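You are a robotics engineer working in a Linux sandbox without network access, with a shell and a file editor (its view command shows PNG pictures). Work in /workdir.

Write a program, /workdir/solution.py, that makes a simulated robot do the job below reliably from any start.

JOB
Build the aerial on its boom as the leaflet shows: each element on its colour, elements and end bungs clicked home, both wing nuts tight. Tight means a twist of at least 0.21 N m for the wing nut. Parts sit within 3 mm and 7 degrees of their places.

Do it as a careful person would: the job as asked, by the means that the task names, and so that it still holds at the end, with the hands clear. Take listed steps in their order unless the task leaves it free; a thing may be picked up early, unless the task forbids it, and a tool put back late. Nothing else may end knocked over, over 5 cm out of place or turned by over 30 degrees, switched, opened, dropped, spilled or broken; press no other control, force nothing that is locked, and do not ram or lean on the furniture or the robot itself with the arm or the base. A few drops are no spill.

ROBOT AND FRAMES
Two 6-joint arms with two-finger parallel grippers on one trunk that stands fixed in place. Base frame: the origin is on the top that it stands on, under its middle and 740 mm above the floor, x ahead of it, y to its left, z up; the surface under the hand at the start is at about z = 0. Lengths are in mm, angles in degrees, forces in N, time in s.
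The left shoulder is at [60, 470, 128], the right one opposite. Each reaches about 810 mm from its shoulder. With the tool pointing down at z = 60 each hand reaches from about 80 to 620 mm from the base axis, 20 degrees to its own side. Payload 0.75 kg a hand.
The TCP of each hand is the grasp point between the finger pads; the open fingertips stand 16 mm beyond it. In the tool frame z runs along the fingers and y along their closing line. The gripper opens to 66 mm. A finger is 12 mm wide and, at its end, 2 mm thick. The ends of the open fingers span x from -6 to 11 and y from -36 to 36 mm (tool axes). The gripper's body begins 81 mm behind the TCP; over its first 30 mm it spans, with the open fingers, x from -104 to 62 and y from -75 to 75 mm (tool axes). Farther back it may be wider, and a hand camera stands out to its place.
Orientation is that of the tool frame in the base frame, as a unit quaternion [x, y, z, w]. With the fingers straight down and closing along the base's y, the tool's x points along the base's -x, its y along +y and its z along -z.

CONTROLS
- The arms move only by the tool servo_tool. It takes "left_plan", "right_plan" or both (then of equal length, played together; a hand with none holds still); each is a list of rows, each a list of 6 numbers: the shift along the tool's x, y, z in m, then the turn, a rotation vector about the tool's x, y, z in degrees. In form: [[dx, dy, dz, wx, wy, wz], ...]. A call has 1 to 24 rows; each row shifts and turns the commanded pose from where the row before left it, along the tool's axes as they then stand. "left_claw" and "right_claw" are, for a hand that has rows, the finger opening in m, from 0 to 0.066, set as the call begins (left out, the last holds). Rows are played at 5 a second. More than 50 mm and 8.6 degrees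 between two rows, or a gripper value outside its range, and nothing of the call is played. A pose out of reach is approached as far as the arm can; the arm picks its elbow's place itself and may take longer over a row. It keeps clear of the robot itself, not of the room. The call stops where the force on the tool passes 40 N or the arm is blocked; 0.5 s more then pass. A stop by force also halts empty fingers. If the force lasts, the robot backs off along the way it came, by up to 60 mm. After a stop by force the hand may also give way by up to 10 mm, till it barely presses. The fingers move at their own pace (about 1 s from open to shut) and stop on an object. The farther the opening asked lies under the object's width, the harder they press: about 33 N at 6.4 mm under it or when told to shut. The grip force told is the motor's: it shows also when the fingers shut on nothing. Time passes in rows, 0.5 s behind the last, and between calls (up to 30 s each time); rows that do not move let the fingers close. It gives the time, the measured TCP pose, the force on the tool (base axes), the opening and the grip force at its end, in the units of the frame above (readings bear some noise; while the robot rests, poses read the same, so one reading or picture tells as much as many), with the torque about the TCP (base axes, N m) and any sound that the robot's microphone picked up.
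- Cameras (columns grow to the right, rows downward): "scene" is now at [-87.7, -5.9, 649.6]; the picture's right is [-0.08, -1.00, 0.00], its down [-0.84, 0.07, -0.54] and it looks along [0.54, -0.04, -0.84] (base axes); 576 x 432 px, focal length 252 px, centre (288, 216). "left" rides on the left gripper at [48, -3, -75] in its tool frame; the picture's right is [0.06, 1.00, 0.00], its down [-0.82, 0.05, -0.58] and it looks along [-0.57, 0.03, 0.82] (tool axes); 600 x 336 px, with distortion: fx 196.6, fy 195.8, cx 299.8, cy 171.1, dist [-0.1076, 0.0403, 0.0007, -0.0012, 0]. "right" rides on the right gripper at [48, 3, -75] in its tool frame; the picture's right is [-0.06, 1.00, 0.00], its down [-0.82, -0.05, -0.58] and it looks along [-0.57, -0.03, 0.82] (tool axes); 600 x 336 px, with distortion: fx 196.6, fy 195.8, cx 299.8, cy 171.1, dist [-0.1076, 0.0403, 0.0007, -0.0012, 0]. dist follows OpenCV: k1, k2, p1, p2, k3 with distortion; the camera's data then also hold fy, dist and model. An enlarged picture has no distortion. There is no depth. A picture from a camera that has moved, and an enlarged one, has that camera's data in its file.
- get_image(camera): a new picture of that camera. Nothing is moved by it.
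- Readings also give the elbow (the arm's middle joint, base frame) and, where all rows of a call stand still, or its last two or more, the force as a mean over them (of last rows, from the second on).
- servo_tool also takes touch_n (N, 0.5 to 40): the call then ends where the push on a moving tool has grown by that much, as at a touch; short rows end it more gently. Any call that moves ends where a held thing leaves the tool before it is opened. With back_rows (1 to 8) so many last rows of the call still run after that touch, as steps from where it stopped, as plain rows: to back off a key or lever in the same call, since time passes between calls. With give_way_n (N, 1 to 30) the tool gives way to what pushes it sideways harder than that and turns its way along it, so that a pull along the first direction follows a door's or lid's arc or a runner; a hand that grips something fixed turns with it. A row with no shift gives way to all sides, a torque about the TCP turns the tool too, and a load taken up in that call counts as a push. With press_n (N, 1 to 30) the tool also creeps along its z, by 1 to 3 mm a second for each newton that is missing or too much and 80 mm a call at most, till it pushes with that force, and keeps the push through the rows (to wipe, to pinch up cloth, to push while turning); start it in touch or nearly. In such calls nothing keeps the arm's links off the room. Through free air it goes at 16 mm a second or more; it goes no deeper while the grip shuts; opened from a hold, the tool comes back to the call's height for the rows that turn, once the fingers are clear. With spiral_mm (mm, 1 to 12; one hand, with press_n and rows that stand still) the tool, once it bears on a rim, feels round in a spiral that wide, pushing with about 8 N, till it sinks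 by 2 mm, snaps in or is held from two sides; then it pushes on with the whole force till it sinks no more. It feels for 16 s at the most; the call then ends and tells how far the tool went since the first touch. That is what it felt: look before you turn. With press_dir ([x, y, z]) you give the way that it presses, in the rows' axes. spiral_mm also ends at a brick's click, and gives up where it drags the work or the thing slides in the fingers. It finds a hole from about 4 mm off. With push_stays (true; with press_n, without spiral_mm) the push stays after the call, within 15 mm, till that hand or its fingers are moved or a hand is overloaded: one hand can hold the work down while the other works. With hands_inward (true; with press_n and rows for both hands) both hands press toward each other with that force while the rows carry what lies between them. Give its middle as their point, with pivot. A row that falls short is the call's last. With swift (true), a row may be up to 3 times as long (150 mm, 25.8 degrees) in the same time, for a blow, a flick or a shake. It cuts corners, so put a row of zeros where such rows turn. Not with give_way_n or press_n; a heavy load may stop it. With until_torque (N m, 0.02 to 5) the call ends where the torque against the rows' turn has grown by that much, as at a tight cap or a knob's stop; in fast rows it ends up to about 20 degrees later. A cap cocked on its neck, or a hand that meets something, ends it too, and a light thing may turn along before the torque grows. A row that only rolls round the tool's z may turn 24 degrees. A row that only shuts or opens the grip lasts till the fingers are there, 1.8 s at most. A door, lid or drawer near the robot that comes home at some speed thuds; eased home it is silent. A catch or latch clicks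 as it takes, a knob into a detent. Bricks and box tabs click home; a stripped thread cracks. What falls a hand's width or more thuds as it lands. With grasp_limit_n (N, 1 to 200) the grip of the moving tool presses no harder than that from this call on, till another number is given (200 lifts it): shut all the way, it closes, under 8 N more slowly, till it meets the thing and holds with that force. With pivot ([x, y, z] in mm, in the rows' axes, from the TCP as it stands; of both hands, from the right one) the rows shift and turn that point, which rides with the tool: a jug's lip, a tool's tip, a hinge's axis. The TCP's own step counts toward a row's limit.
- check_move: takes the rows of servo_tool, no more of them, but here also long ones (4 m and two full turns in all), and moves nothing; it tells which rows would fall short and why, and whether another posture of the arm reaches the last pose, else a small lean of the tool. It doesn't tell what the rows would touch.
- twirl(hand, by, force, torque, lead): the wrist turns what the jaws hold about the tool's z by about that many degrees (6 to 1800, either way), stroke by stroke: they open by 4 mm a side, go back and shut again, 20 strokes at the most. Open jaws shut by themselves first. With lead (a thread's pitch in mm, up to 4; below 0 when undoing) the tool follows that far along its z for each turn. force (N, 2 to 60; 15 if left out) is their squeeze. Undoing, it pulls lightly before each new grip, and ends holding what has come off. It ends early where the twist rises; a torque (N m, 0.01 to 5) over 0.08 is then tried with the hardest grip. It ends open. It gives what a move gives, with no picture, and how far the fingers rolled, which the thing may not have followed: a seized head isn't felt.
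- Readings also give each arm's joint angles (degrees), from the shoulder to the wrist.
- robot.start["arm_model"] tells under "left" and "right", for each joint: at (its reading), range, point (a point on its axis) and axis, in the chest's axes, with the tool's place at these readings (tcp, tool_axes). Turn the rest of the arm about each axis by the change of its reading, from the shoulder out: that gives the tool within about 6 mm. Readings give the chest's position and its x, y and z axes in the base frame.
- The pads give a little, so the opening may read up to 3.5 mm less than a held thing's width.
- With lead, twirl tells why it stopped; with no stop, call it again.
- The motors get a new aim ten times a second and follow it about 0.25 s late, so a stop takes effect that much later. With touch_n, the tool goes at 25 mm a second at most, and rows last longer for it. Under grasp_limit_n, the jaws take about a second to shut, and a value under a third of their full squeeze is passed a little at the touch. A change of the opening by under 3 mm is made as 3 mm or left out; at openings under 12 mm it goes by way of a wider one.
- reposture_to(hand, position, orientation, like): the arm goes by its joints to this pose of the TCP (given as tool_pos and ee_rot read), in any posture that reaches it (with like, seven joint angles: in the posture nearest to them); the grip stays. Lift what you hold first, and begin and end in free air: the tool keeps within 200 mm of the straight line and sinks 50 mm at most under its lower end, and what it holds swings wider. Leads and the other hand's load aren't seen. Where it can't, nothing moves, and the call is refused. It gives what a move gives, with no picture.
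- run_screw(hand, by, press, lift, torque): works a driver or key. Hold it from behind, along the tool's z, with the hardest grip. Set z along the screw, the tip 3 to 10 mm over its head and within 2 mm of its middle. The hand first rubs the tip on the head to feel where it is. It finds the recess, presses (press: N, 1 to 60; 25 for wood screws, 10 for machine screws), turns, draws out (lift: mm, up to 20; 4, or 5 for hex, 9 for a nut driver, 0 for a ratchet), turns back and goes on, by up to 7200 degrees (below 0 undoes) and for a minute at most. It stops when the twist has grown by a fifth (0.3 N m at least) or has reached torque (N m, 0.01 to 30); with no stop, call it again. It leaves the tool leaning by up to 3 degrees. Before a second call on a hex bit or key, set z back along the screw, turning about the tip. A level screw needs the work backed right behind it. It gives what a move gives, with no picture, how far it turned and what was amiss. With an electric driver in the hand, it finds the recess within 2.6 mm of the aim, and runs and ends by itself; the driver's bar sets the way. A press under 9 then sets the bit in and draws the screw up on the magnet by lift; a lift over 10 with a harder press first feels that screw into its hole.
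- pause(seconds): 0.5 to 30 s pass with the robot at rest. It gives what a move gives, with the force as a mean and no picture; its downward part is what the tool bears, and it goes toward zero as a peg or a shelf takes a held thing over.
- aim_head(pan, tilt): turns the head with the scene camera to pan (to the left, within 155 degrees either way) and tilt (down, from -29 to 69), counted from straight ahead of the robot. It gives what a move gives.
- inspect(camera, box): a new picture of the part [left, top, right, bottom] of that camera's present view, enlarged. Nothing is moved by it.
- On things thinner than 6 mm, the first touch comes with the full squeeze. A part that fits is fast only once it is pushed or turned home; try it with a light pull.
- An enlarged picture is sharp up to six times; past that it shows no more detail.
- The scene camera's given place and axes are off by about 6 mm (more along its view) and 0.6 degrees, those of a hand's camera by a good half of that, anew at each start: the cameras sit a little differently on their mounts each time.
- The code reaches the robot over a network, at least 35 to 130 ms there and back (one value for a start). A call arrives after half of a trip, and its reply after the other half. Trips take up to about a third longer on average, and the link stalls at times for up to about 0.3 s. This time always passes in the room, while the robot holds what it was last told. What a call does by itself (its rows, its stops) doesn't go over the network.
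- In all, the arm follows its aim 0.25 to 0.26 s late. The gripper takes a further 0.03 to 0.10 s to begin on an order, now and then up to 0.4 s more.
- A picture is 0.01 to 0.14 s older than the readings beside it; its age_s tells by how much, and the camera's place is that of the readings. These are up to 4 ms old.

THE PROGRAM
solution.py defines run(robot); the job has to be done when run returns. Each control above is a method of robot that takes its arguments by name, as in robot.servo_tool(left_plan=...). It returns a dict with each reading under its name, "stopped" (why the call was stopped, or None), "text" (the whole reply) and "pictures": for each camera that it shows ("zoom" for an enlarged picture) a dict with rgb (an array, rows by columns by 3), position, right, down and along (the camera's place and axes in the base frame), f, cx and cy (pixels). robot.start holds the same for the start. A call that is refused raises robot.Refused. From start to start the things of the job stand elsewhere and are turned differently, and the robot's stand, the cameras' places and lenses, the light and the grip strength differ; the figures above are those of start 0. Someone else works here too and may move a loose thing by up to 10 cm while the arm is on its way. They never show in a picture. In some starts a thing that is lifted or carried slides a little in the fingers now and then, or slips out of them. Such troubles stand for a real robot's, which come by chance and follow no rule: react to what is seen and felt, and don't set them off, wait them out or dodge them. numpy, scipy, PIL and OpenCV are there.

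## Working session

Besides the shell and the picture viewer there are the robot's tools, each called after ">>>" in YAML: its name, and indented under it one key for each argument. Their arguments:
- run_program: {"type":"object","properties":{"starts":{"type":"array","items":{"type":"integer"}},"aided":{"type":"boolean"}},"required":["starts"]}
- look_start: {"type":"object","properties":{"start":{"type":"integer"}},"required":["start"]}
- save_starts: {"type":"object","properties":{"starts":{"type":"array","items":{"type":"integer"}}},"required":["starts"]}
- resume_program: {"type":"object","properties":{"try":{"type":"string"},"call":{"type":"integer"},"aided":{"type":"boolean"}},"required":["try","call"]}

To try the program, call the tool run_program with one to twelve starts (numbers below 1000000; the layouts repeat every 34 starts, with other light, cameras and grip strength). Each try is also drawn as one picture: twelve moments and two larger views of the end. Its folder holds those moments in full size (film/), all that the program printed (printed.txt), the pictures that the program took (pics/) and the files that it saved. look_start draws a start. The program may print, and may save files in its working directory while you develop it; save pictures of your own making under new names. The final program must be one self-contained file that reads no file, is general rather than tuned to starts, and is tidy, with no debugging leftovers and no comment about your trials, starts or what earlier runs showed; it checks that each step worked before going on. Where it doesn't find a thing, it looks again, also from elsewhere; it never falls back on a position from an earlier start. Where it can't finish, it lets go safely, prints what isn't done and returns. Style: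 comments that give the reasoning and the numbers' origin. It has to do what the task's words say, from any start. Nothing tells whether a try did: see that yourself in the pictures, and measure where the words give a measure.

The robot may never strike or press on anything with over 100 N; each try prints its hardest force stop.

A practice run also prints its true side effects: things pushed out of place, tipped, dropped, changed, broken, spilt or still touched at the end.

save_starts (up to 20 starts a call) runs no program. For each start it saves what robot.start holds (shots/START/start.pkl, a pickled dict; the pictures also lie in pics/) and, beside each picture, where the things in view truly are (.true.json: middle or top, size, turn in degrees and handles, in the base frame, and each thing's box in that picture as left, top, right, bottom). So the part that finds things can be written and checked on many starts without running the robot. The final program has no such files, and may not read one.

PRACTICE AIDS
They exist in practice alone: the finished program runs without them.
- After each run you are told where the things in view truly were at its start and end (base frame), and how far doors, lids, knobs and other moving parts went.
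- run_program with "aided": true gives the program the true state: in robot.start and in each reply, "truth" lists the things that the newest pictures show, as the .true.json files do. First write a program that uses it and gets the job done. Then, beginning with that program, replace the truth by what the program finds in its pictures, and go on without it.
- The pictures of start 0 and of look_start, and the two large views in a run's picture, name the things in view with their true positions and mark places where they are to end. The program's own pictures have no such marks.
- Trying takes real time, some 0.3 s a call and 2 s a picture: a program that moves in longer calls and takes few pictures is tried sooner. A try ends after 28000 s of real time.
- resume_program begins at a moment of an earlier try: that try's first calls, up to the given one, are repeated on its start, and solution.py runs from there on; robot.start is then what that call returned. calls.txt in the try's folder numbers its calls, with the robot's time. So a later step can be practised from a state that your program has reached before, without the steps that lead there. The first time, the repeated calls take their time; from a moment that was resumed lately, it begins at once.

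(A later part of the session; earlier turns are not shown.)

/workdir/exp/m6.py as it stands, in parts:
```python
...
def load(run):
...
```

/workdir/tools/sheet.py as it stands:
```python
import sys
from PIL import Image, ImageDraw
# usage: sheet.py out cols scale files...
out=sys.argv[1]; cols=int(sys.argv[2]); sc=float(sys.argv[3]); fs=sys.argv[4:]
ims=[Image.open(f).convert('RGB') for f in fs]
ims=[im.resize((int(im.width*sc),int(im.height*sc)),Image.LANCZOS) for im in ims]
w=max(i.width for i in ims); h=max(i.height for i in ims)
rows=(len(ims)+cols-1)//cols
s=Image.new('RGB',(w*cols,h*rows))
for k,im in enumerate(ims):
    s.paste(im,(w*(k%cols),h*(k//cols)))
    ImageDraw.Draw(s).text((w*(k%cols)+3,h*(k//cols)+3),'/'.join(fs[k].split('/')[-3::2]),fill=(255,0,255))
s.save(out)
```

```bash
cd /workdir; sed -n "1226,1250p" runs/040_start19/log.txt | cut -c1-260; grep -c "" runs/040_start19/calls.txt; grep -v "^[0-9]* [0-9.]* s [a-z_]*$" runs/040_start19/calls.txt | head; ls runs/040_start19 | grep -v "^v[0-9]\|^state"
```

```text
#1226 [1962] servo_tool {'right_plan': 4} t=2150 p=[375.5 -36.1  92.5] q=[ 53.3  38.9   0.   57.3   1.7  82.8 139.9] F=[ 0.7 -0.2  0.3] T=[ 0.05 -0.09  0.01] w=18.9 g=0 | 
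#1227 [1963] servo_tool {'right_plan': 7} t=2152 p=[374.5 -37.2 111.7] q=[ 53.3  38.8   0.   53.8   1.7  87.2 139.9] F=[1.9 2.5 1.3] T=[-0.07  0.05  0.01] w=18.9 g=0 | 
#1228 [1964] inspect {'camera': 'right', 'box': [176, 63, 419, 199]} | 
#1229 [1965] servo_tool {'right_claw': 0.019, 'right_plan': 10} t=2154 p=[374.6 -37.3 113.1] q=[ 53.4  38.7   0.   53.5   1.5  87.4 -63.3] F=[-2.  -1.5 -0.9] T=[ 0.    0.01 -0.01] w=18.9 g=0 | 
#1230 [1966] servo_tool {'right_plan': 4} t=2156 p=[375.  -34.5 113.4] q=[ 53.5  38.7   0.   53.5   1.7  86.8 -63.6] F=[-3.7 -4.6 -2. ] T=[ 0.12 -0.07 -0.02] w=18.9 g=0 | 
#1231 [1967] servo_tool {'right_plan': 7} t=2158 p=[375.9 -32.8  95.2] q=[ 53.5  39.2   0.   56.2   1.8  83.2 -63.6] F=[-0.4 -0.9  0.6] T=[ 0.04 -0.03 -0.01] w=18.9 g=0 | 
#1232 [1968] servo_tool {'right_plan': 4} t=2159 p=[375.6 -34.   93.2] q=[ 53.5  39.2   0.   56.5   1.7  83.1 -63.3] F=[1.7 2.9 1.7] T=[-0.07  0.06 -0.03] w=18.9 g=0 | 
#1233 [1975] servo_tool {'until_torque': 0.12, 'right_plan': 24} t=2164 p=[376.8 -36.5  90.4] q=[ 53.2  39.2   0.   57.1   1.7  82.9 127.5] F=[ 1.1 -1.   1.3] T=[-0.01  0.03  0.04] w=19.1 g=1 | 
#1234 [1978] servo_tool {'until_torque': 0.12, 'right_plan': 5} t=2166 p=[375.4 -35.3  91.4] q=[ 53.4  39.2   0.   56.9   1.7  83.1 159.6] F=[-2.1 -4.5  0.3] T=[ 0.05 -0.04  0.01] w=19.1 g=2 | 
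#1235 [1979] servo_tool {'right_plan': 4} t=2167 p=[375.3 -35.1  91.5] q=[ 53.4  39.2   0.   56.9   1.7  83.1 140.2] F=[-1.4 -1.5 -0.4] T=[-0.01  0.01 -0.01] w=18.9 g=0 | 
#1236 [1980] servo_tool {'right_plan': 7} t=2169 p=[375.4 -35.1 112. ] q=[ 53.4  39.1   0.   53.1   1.7  87.3 140.3] F=[1.2 0.8 0.5] T=[-0.08  0.07 -0.01] w=18.9 g=0 | 
#1237 [1981] inspect {'camera': 'right', 'box': [175, 65, 416, 200]} | 
#1238 [1983] servo_tool {'right_claw': 0.019, 'right_plan': 11} t=2172 p=[375.5 -34.8 112.3] q=[ 53.4  39.1   0.   53.1   1.7  87.2 -66.5] F=[4.8 4.5 2. ] T=[-0.13  0.08  0.  ] w=18.9 g=0 | 
#1239 [1983] servo_tool {'right_plan': 4} t=2174 p=[374.6 -35.9 107.2] q=[ 53.4  38.8   0.   54.6   1.6  86.  -66.5] F=[1.8 3.1 0.2] T=[ 0.03 -0.07 -0.02] w=18.9 g=0 | 
#1240 [1984] servo_tool {'right_plan': 4} t=2175 p=[375.4 -36.1 110.7] q=[ 53.4  38.6   0.   54.3   1.6  86.2 -66.6] F=[4.6 6.2 1.2] T=[-0.06  0.06 -0.01] w=18.9 g=0 | 
#1241 [1985] servo_tool {'right_plan': 6} t=2177 p=[376.  -35.4  98.1] q=[ 53.4  38.6   0.   56.7   1.7  83.3 -66.5] F=[-0.3 -1.4 -0.3] T=[ 0.12 -0.07  0.01] w=18.9 g=0 | 
#1242 [1985] servo_tool {'right_plan': 4} t=2178 p=[374.9 -36.5  94. ] q=[ 53.4  38.6   0.   57.5   1.7  82.8 -66.5] F=[-2.  -3.1 -1.7] T=[ 0.03 -0.09 -0.04] w=18.9 g=0 | 
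#1243 [1992] servo_tool {'until_torque': 0.12, 'right_plan': 24} t=2184 p=[377.4 -37.7  95.2] q=[ 53.2  38.6   0.   57.2   1.5  83.1 120.4] F=[2.5 1.4 2. ] T=[-0.1   0.04  0.06] w=19.1 g=1 | 
#1244 [1995] servo_tool {'until_torque': 0.12, 'right_plan': 6} t=2185 p=[376.4 -37.2  95.4] q=[ 53.3  38.6   0.   57.2   1.6  83.1 159.5] F=[ 0.8  0.5 -0.3] T=[-0.02  0.01  0.06] w=19.1 g=1 | 
#1245 [1997] servo_tool {'right_plan': 4} t=2187 p=[376.  -36.3  95.5] q=[ 53.3  38.6   0.   57.2   1.7  82.9 140.2] F=[ 1.1 -0.2 -0.3] T=[ 0.03  0.02 -0.01] w=18.9 g=0 | 
#1246 [1997] servo_tool {'right_plan': 6} t=2188 p=[375.3 -36.1 113.9] q=[ 53.4  38.5   0.   53.8   1.7  86.7 140.4] F=[3.3 5.  0.4] T=[-0.12  0.04  0.01] w=18.9 g=0 | 
#1247 [1998] inspect {'camera': 'right', 'box': [177, 65, 418, 200]} | 
#1248 [2000] servo_tool {'right_claw': 0.019, 'right_plan': 10} t=2191 p=[375.4 -35.7 117.2] q=[ 53.4  38.5   0.   53.3   1.7  87.3 -64.1] F=[3.3 4.1 1. ] T=[-0.11  0.08  0.  ] w=18.9 g=0 | 
#1249 [2000] servo_tool {'right_plan': 5} t=2193 p=[374.4 -36.6 109.8] q=[ 53.4  38.5   0.   54.6   1.8  86.2 -64.2] F=[-3.3 -4.  -2.1] T=[ 0.03 -0.07 -0.02] w=18.9 g=0 | 
#1250 [2001] servo_tool {'right_plan': 4} t=2194 p=[375.9 -35.  114.9] q=[ 53.4  38.5   0.   53.6   1.7  86.6 -64.2] F=[-4.8 -6.1 -1.6] T=[ 0.12 -0.04 -0.03] w=18.9 g=0 | 
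1909
calls.txt
film
film.png
log.txt
pics
printed.txt
solution.py
```

```bash
cd /workdir; ls runs/040_start19/pics | grep -v json | sort -n | awk -F_ '$1>=1315 && $1<=1323 || $1>=845 && $1<=852 || $1>=874 && $1<=881' | tr '\n' ' '; sed -n 321,332p runs/040_start19/printed.txt | cut -c1-140; sed -n "852,875p" runs/040_start19/log.txt | cut -c1-200; python3 - <<'E'
import pickle,numpy as np,glob
np.set_printoptions(precision=2,suppress=True)
for f in sorted(glob.glob('/workdir/runs/040_start19/state*.pkl'),key=lambda f:int(f.split('state')[-1][:-4])):
    p=pickle.load(open(f,'rb'))[0]['reflector'][0]; print(f[-13:],p[:3,3],np.degrees(np.arctan2(p[1,0],p[0,0])).round())
E
```

```text
874_zoom.png 876_zoom.png 880_zoom.png 1317_zoom.png MOVE 852 cover left 0 mount [309. 139.  11.] [260.  70.]
[v205]  spot cover 0.94 [-1.46 -0.61  1.27 -0.56 -0.11  0.26]
[v206]  spot cover 0.93 [-0.27 -0.24 -0.33 -0.16  0.08 -0.03]
  closed 39.8 41 [ 0.74 -0.   -0.52 -0.02  0.09 -0.03]
[v207]  grip cover 0.9 [ 0.8   0.07 -0.22  0.   -0.18 -0.16] 39.8
[v208]  grip cover 0.89 [ 0.01 -0.03 -0.07  0.05 -0.05 -0.01] 39.8
[v209]  spot cover 0.94 [ 0.98 -2.07  1.85 -0.77  0.28 -0.08]
STATE 872 wall 1399 cpu 216 sim 1528
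  gone reflector 0.0
[v210]  search reflector [348. 331.] 0.58 0.57
MOVE 881 cover right 0 mount [261.  68.  13.] mount
[v211]  spot cover 0.93 [ 1.73  1.92 -0.72  0.4   0.56  0.28]
#852 [1374] inspect {'camera': 'scene', 'box': [54, 121, 237, 259]} | 
#853 [1377] pause {'seconds': 0.5} | 
#854 [1380] servo_tool {'left_claw': 0.055, 'left_plan': 24} t=1501 p=[308.2 141.4  62.3] q=[52.3 18.   0.  98.4  1.4 65.4  5.4] F=[-2.1   2.96  0.4 ] T=[0.07 0.11 0.01] w=53.4 g=0 | 
#855 [1380] servo_tool {'left_claw': 0.055, 'left_plan': 2} t=1502 p=[308.8 140.5  62.9] q=[52.3 18.   0.  98.2  1.4 65.5  5.4] F=[-1.3  2.1  0. ] T=[ 0.   -0.02  0.  ] w=53.4 g=0 | 
#856 [1381] inspect {'camera': 'left', 'box': [173, 55, 425, 197]} | 
#857 [1382] servo_tool {'left_plan': 6} t=1504 p=[310.  136.8  47.5] q=[52.3 19.   0.  99.9  1.8 61.2  5.6] F=[-0.7  0.2  0.1] T=[ 0.04 -0.01 -0.03] w=53.4 g=0 | 
#858 [1382] servo_tool {'left_plan': 4} t=1506 p=[308.6 137.8  45. ] q=[ 52.4  19.    0.  100.5   1.8  60.6   5.3] F=[ 0.9 -0.9  0. ] T=[ 0.15  0.04 -0.01] w=53.4 g=0 | 
#859 [1383] inspect {'camera': 'left', 'box': [211, 80, 390, 180]} | 
#860 [1384] servo_tool {'left_plan': 6} t=1508 p=[307.5 138.1  25.6] q=[ 52.4  20.6   0.  102.2   2.2  57.2   5.3] F=[-1.1  1.4  0.4] T=[-0.11 -0.07  0.  ] w=53.4 g=0 | 
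#861 [1385] servo_tool {'left_plan': 4} t=1509 p=[307.8 138.   23.4] q=[ 52.4  21.1   0.  101.9   2.2  57.3   5.2] F=[-1.3  1.8  0.4] T=[ 0.05 -0.02  0.04] w=53.4 g=0 | 
#862 [1385] servo_tool {'left_plan': 4} t=1510 p=[309.5 137.7  24.3] q=[ 52.2  21.1   0.  101.7   2.1  57.3   5.2] F=[-0.4  0.6  0.1] T=[-0.01 -0.01 -0.02] w=53.4 g=0 | 
#863 [1387] servo_tool {'left_claw': 0.0, 'left_plan': 7} t=1513 p=[309.5 137.6  24.4] q=[ 52.2  21.1   0.  101.7   2.1  57.3   5.2] F=[-0.09  0.15 -0.04] T=[ 0.05 -0.02  0.01] w=39.8 g=33 | 
#864 [1389] servo_tool {'left_plan': 12} t=1516 p=[308.5 138.4  79.3] q=[52.2 16.4  0.  97.2  2.1 67.1  5.6] F=[ 0.3 -1.1 -0.3] T=[ 0.03  0.   -0.01] w=39.8 g=33 | 
#865 [1390] inspect {'camera': 'left', 'box': [130, 64, 470, 255]} | 
#866 [1393] servo_tool {'left_plan': 13} t=1519 p=[258.2  68.4  74.7] q=[ 63.4  22.2   0.   89.1   0.7  68.8 -24.7] F=[-0.9  2.9 -0.5] T=[-0.12 -0.1   0.01] w=39.8 g=33 | 
#867 [1393] inspect {'camera': 'left', 'box': [130, 64, 470, 255]} | 
#868 [1395] servo_tool {'left_plan': 10} t=1522 p=[258.9  65.8  26. ] q=[ 63.4  26.9   0.   91.6   1.1  62.  -24.9] F=[-2.   1.9  0.1] T=[-0.06  0.01  0.  ] w=39.8 g=33 | 
#869 [1396] servo_tool {'left_plan': 4} t=1523 p=[259.7  66.1  26.1] q=[ 63.2  26.9   0.   91.7   1.2  62.  -24.9] F=[ 0.5 -1.4  7.9] T=[ 0.04  0.19 -0.05] w=39.8 g=33 | 
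#870 [1397] servo_tool {'left_claw': 0.05, 'left_plan': 7} t=1526 p=[259.9  67.   24.7] q=[ 63.1  26.9   0.   91.9   1.3  61.7 -24.9] F=[ 0.78 -1.9   1.46] T=[ 0.13  0.03 -0.04] w=49.9 g=0 | 
#871 [1398] servo_tool {'left_plan': 8} t=1528 p=[259.3  68.7  60.8] q=[ 63.1  24.2   0.   88.8   1.2  68.6 -24.8] F=[ 0.3 -0.2 -0.5] T=[-0.06 -0.08  0.02] w=49.9 g=0 | 
#872 [1399] inspect {'camera': 'left', 'box': [191, 62, 408, 184]} | 
#873 [1402] servo_tool {'left_plan': 24} t=1533 p=[265.3 462.9 294.9] q=[ -1.4 -27.2   0.  103.3   3.6 104.4  -3.1] F=[ 2.6 -0.5  0.7] T=[ 0.02 -0.14 -0.02] w=49.9 g=0 | 
#874 [1403] servo_tool {'left_plan': 5} t=1535 p=[251.4 473.2 299.4] q=[ -5.  -29.5   0.  104.    4.  106.1  -2.6] F=[ 0.6 -0.8  1.3] T=[-0.05  0.08 -0.02] w=49.9 g=0 | 
#875 [1403] inspect {'camera': 'scene', 'box': [367, 182, 576, 339]} | 
/state142.pkl [289.38 222.95   0.  ] 87.0
/state169.pkl [289.38 222.95   0.  ] 87.0
/state222.pkl [289.38 222.95   0.  ] 87.0
/state254.pkl [289.38 222.95   0.  ] 87.0
/state309.pkl [289.38 222.95   0.  ] 87.0
/state336.pkl [289.38 222.95   0.  ] 87.0
/state364.pkl [289.38 222.95   0.  ] 87.0
/state428.pkl [289.38 222.95   0.  ] 87.0
/state454.pkl [289.38 222.95   0.  ] 87.0
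/state479.pkl [289.38 222.95   0.  ] 87.0
/state520.pkl [289.38 222.95   0.  ] 87.0
/state549.pkl [289.38 222.95   0.  ] 87.0
/state604.pkl [289.38 222.95   0.  ] 87.0
/state631.pkl [289.38 222.95   0.  ] 87.0
/state670.pkl [289.38 222.95   0.  ] 87.0
/state695.pkl [289.38 222.95   0.  ] 87.0
/state728.pkl [289.38 222.95   0.  ] 87.0
/state757.pkl [289.38 222.95   0.  ] 87.0
/state801.pkl [289.38 222.95   0.  ] 87.0
/state844.pkl [289.38 222.95   0.  ] 87.0
/state872.pkl [289.38 222.95   0.  ] 87.0
/state987.pkl [343.73 296.51   0.  ] 82.0
state1032.pkl [343.73 296.51   0.  ] 82.0
state1068.pkl [379.67  73.67  36.  ] -90.0
state1093.pkl [379.67  73.67  36.  ] -90.0
state1117.pkl [379.67  73.67  36.  ] -90.0
state1314.pkl [379.62  83.72  36.  ] -90.0
state1344.pkl [379.62  83.72  36.  ] -90.0
state1420.pkl [379.65  76.57  36.  ] -90.0
state1477.pkl [379.72  63.38  36.  ] -90.0
state1630.pkl [379.72  63.38  36.  ] -90.0
state1771.pkl [379.72  63.38  36.  ] -90.0
state1909.pkl [379.72  63.38  36.  ] -90.0
```

```bash
cd /workdir; grep -c "slipped out" runs/03[6-9]*/printed.txt runs/040*/printed.txt; python3 tools/sheet.py /tmp/a.png 3 0.85 runs/040_start8/v{287,288,289,290,291,302}.jpg runs/040_start9/v{167,168,176}.jpg; sed -n "666,699p" runs/040_start9/log.txt | cut -c1-250
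```

```text
runs/036_start1/printed.txt:0
runs/037_start1/printed.txt:0
runs/038_start1/printed.txt:0
runs/039_start16/printed.txt:0
runs/039_start19/printed.txt:0
runs/040_start16/printed.txt:0
runs/040_start19/printed.txt:0
runs/040_start8/printed.txt:0
runs/040_start9/printed.txt:0
#666 [1094] pause {'seconds': 0.5} | 
#667 [1097] servo_tool {'right_claw': 0.036, 'right_plan': 24} t=1203 p=[ 249.8 -530.8   87.9] q=[-53.4  -8.4   0.  140.6  36.5  78.1  27.9] F=[-0.6 -0.2  1.7] T=[0.05 0.03 0.03] w=35.5 g=0 | 
#668 [1098] servo_tool {'right_claw': 0.036, 'right_plan': 8} t=1205 p=[ 241.3 -535.    58.5] q=[-62.   -3.8   0.  147.1  42.8  72.4  32.9] F=[-0.9 -0.1 -0.2] T=[0.   0.02 0.01] w=35.5 g=0 | 
#669 [1099] inspect {'camera': 'right', 'box': [158, 53, 414, 196]} | 
#670 [1099] servo_tool {'right_plan': 6} t=1206 p=[ 244.4 -529.9   51. ] q=[-60.6  -2.8   0.  148.4  44.4  69.9  32.1] F=[ 0.2 -0.2  2.4] T=[0.1  0.   0.02] w=35.5 g=0 EXTRA {'right hand out of reach, approached as far as the arm can': "row 2 (row 2:
#671 [1100] servo_tool {'right_plan': 5} t=1207 p=[ 244.4 -529.7   50.9] q=[-60.6  -2.8   0.  148.4  44.4  69.9  32.1] F=[0.7 0.1 1.2] T=[0.11 0.06 0.05] w=35.5 g=0 EXTRA {'right hand out of reach, approached as far as the arm can': "row 1 (row 1: th
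#672 [1100] servo_tool {'right_plan': 5} t=1208 p=[ 244.3 -529.6   50.8] q=[-60.6  -2.8   0.  148.4  44.5  69.9  32.1] F=[ 0.4 -1.1  2.6] T=[0.08 0.04 0.05] w=35.5 g=0 EXTRA {'right hand out of reach, approached as far as the arm can': "row 1 (row 1:
#673 [1101] servo_tool {'right_plan': 5} t=1209 p=[ 244.2 -529.4   50.7] q=[-60.6  -2.8   0.  148.5  44.5  69.8  32.1] F=[-0.7 -0.1  1.8] T=[0.08 0.03 0.07] w=35.5 g=0 EXTRA {'right hand out of reach, approached as far as the arm can': "row 1 (row 1:
#674 [1101] servo_tool {'right_plan': 5} t=1210 p=[ 244.3 -529.5   50.4] q=[-60.5  -2.8   0.  148.5  44.5  69.8  32.1] F=[0.3 0.1 2.3] T=[0.05 0.02 0.05] w=35.5 g=0 EXTRA {'right hand out of reach, approached as far as the arm can': "row 1 (row 1: th
#675 [1101] servo_tool {'right_plan': 5} t=1210 p=[ 244.2 -529.3   50.3] q=[-60.5  -2.8   0.  148.5  44.5  69.8  32.1] F=[ 0.  -0.2  1.6] T=[0.07 0.   0.07] w=35.5 g=0 EXTRA {'right hand out of reach, approached as far as the arm can': "row 1 (row 1:
#676 [1102] servo_tool {'right_plan': 5} t=1211 p=[ 244.4 -528.5   50.2] q=[-60.3  -2.8   0.  148.5  44.5  69.8  32.1] F=[-0.4 -0.2  1.2] T=[0.04 0.02 0.06] w=35.5 g=0 EXTRA {'right hand out of reach, approached as far as the arm can': "row 1 (row 1:
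#677 [1102] servo_tool {'right_plan': 5} t=1212 p=[ 244.4 -528.4   50.1] q=[-60.3  -2.8   0.  148.5  44.5  69.8  32.1] F=[-0.7  0.8  1. ] T=[ 0.1  -0.03  0.08] w=35.5 g=0 EXTRA {'right hand out of reach, approached as far as the arm can': "row 1 (row
#678 [1103] servo_tool {'right_plan': 5} t=1213 p=[ 244.4 -528.3   50.1] q=[-60.3  -2.8   0.  148.5  44.5  69.8  32.1] F=[-0.8 -0.3  1. ] T=[ 0.07 -0.01  0.06] w=35.5 g=0 EXTRA {'right hand out of reach, approached as far as the arm can': "row 1 (row
#679 [1103] servo_tool {'right_plan': 5} t=1214 p=[ 244.3 -528.3   50. ] q=[-60.3  -2.8   0.  148.6  44.5  69.7  32.1] F=[-0.7  0.7  1.2] T=[ 0.06 -0.03  0.03] w=35.5 g=0 EXTRA {'right hand out of reach, approached as far as the arm can': "row 1 (row
#680 [1104] servo_tool {'right_plan': 5} t=1214 p=[ 244.3 -528.2   50. ] q=[-60.3  -2.8   0.  148.6  44.5  69.7  32.1] F=[-0.2 -0.6  0.6] T=[0.06 0.03 0.07] w=35.5 g=0 EXTRA {'right hand out of reach, approached as far as the arm can': "row 1 (row 1:
#681 [1104] inspect {'camera': 'right', 'box': [188, 81, 386, 191]} | 
#682 [1105] servo_tool {'right_plan': 8} t=1215 p=[ 244.3 -528.1   49.9] q=[-60.3  -2.7   0.  148.6  44.5  69.7  32.1] F=[0.6 0.1 1.9] T=[0.09 0.01 0.09] w=35.5 g=0 EXTRA {'right hand out of reach, approached as far as the arm can': "row 1 (row 1: th
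#683 [1105] servo_tool {'right_plan': 8} t=1216 p=[ 244.3 -528.1   49.9] q=[-60.2  -2.7   0.  148.6  44.5  69.7  32.1] F=[-1.1  0.9  0.9] T=[0.05 0.   0.05] w=35.5 g=0 EXTRA {'right hand out of reach, approached as far as the arm can': "row 1 (row 1:
#684 [1106] servo_tool {'right_plan': 8} t=1217 p=[ 244.3 -528.1   49.8] q=[-60.2  -2.7   0.  148.6  44.5  69.7  32.1] F=[-1.2  0.4  1. ] T=[ 0.06 -0.01  0.02] w=35.5 g=0 EXTRA {'right hand out of reach, approached as far as the arm can': "row 1 (row
#685 [1106] servo_tool {'right_plan': 8} t=1218 p=[ 244.3 -528.    49.8] q=[-60.2  -2.7   0.  148.6  44.5  69.7  32.1] F=[-0.2  1.1  1.4] T=[ 0.07 -0.02  0.04] w=35.5 g=0 EXTRA {'right hand out of reach, approached as far as the arm can': "row 1 (row
#686 [1106] servo_tool {'right_plan': 8} t=1218 p=[ 244.3 -528.    49.7] q=[-60.2  -2.7   0.  148.6  44.5  69.7  32.1] F=[-0.8  0.7  0.2] T=[ 0.11  0.01 -0.01] w=35.5 g=0 EXTRA {'right hand out of reach, approached as far as the arm can': "row 1 (row
#687 [1107] servo_tool {'right_plan': 8} t=1219 p=[ 244.3 -528.    49.7] q=[-60.2  -2.7   0.  148.6  44.5  69.7  32.1] F=[-0.3  1.2  1.5] T=[ 0.   -0.04  0.01] w=35.5 g=0 EXTRA {'right hand out of reach, approached as far as the arm can': "row 1 (row
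#688 [1107] servo_tool {'right_plan': 8} t=1220 p=[ 244.3 -528.    49.7] q=[-60.2  -2.7   0.  148.6  44.5  69.7  32.1] F=[-1.4 -0.6  2.4] T=[ 0.08 -0.03  0.  ] w=35.5 g=0 EXTRA {'right hand out of reach, approached as far as the arm can': "row 1 (row
#689 [1107] servo_tool {'right_plan': 8} t=1221 p=[ 244.3 -528.    49.6] q=[-60.2  -2.7   0.  148.6  44.5  69.7  32.1] F=[-0.3  1.7  0.8] T=[0.04 0.01 0.04] w=35.5 g=0 EXTRA {'right hand out of reach, approached as far as the arm can': "row 1 (row 1:
#690 [1108] servo_tool {'right_plan': 8} t=1222 p=[ 244.3 -527.9   49.6] q=[-60.2  -2.7   0.  148.6  44.5  69.7  32.1] F=[-1.1  1.   2. ] T=[0.04 0.02 0.01] w=35.5 g=0 EXTRA {'right hand out of reach, approached as far as the arm can': "row 1 (row 1:
#691 [1108] servo_tool {'right_plan': 8} t=1222 p=[ 244.3 -527.9   49.6] q=[-60.2  -2.7   0.  148.6  44.5  69.7  32.1] F=[-0.4  0.2  1. ] T=[ 0.05 -0.02  0.06] w=35.5 g=0 EXTRA {'right hand out of reach, approached as far as the arm can': "row 1 (row
#692 [1109] servo_tool {'right_plan': 8} t=1223 p=[ 244.3 -527.9   49.5] q=[-60.2  -2.7   0.  148.6  44.5  69.7  32.1] F=[ 0.4 -0.1  0.7] T=[ 0.07 -0.01  0.02] w=35.5 g=0 EXTRA {'right hand out of reach, approached as far as the arm can': "row 1 (row
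#693 [1110] servo_tool {'right_claw': 0.0, 'right_plan': 7} t=1226 p=[ 244.1 -528.    49.4] q=[-60.2  -2.6   0.  148.6  44.4  69.7  32.1] F=[-0.64  1.25  0.57] T=[-0.03 -0.01 -0.01] w=0.0 g=23 | 
#694 [1111] servo_tool {'right_claw': 0.036, 'right_plan': 7} t=1228 p=[ 244.2 -527.8   49.4] q=[-60.1  -2.6   0.  148.6  44.4  69.7  32.2] F=[-0.43  0.32  0.35] T=[-0.03  0.03 -0.01] w=35.9 g=0 | 
#695 [1112] servo_tool {'right_plan': 5} t=1230 p=[ 226.7 -553.2   79. ] q=[-67.   -5.6   0.  143.4  38.1  79.3  35. ] F=[-0.2  0.5 -1.7] T=[ 0.02 -0.02  0.01] w=35.9 g=0 | 
#696 [1112] pause {'seconds': 0.5} | 
#697 [1113] pause {'seconds': 0.5} | 
#698 [1114] servo_tool {'right_claw': 0.044, 'right_plan': 7} t=1234 p=[ 227.2 -553.8   79.2] q=[-67.   -5.6   0.  143.3  38.1  79.3  35. ] F=[-0.27  0.5  -0.78] T=[-0.04  0.01 -0.05] w=44.1 g=0 | 
#699 [1114] servo_tool {'right_plan': 7} t=1236 p=[ 215.8 -572.2   99.2] q=[-71.2  -6.8   0.  139.3  35.1  85.3  35.6] F=[ 1.   1.  -1.8] T=[-0.05 -0.03 -0.02] w=44.1 g=0 | 
```

View /tmp/a.png

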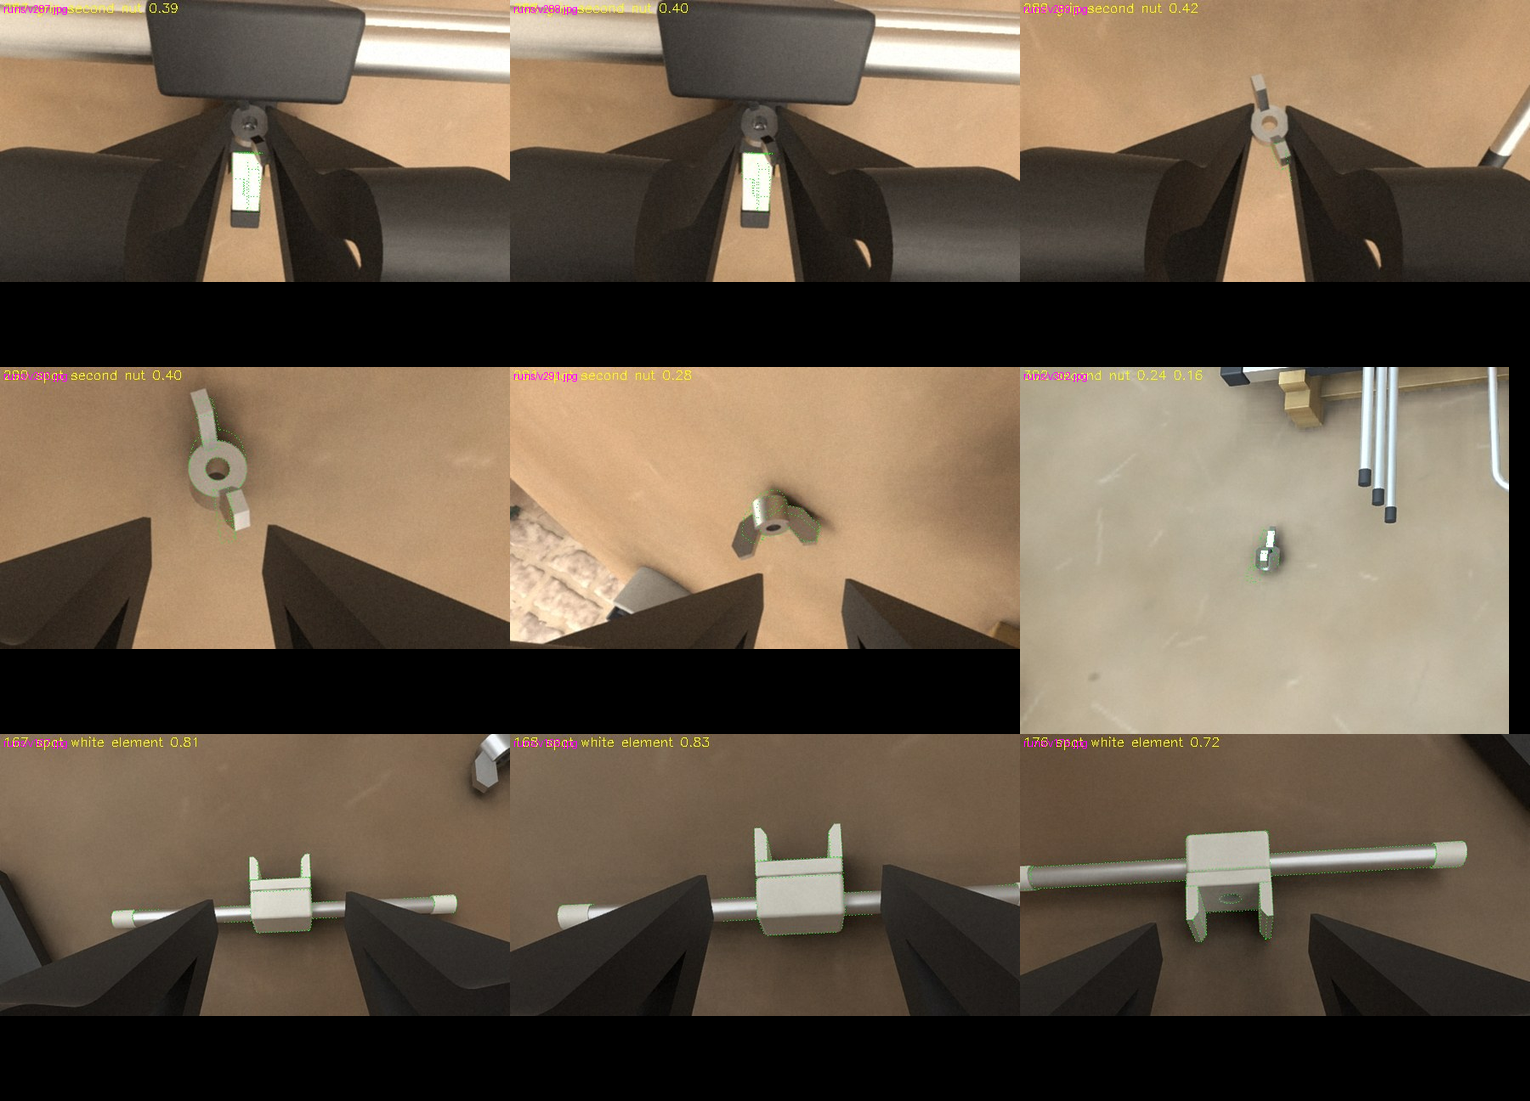

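```bash
cd /workdir && wc -l src/*.py && cat src/00_head.py src/10_frames.py
```

```text
     9 src/00_head.py
    54 src/10_frames.py
   119 src/20_shape.py
   263 src/30_parts.py
   245 src/40_view.py
   252 src/50_arm.py
   224 src/60_plan.py
   208 src/65_survey.py
   281 src/70_bench.py
   271 src/80_fit.py
   126 src/85_nuts.py
   266 src/90_job.py
  2318 total
import collections
import functools
import itertools

import cv2
import numpy as np
from scipy.spatial import ConvexHull, cKDTree
from scipy.spatial.transform import Rotation


# ---------------------------------------------------------------------------------------------
# Frames: 4 x 4 matrices, in mm and degrees
# ---------------------------------------------------------------------------------------------

def shift(x=0.0, y=0.0, z=0.0):
    frame = np.eye(4)
    frame[:3, 3] = x, y, z
    return frame


def turn(x=0.0, y=0.0, z=0.0):
    """The frame turned by the rotation vector (x, y, z)."""
    frame = np.eye(4)
    frame[:3, :3] = cv2.Rodrigues(np.radians([x, y, z], dtype=float))[0]
    return frame


def inv(frame):
    back = np.eye(4)
    back[:3, :3] = frame[:3, :3].T
    back[:3, 3] = -frame[:3, :3].T @ frame[:3, 3]
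    return back


def carry(frame, points):
    return np.asarray(points, float) @ frame[:3, :3].T + frame[:3, 3]


def gap(frame, goal):
    """Shift and rotation vector, in base axes, that take one frame to another."""
    rotation = Rotation.from_matrix(goal[:3, :3] @ frame[:3, :3].T)
    return np.r_[goal[:3, 3] - frame[:3, 3], rotation.as_rotvec(degrees=True)]


def nudge(frame, step):
    """The frame moved by a gap: turned about its own origin, then shifted."""
    moved = turn(*step[3:]) @ frame
    moved[:3, 3] = frame[:3, 3] + step[:3]
    return moved


def apart(frame, goal):
    """Distance and angle between two frames."""
    step = gap(frame, goal)
    return np.linalg.norm(step[:3]), np.linalg.norm(step[3:])


def raised(frame, height):
    return shift(z=height) @ frame


DOWN = turn(y=180)                  # fingers straight down, closing along the base's y
```

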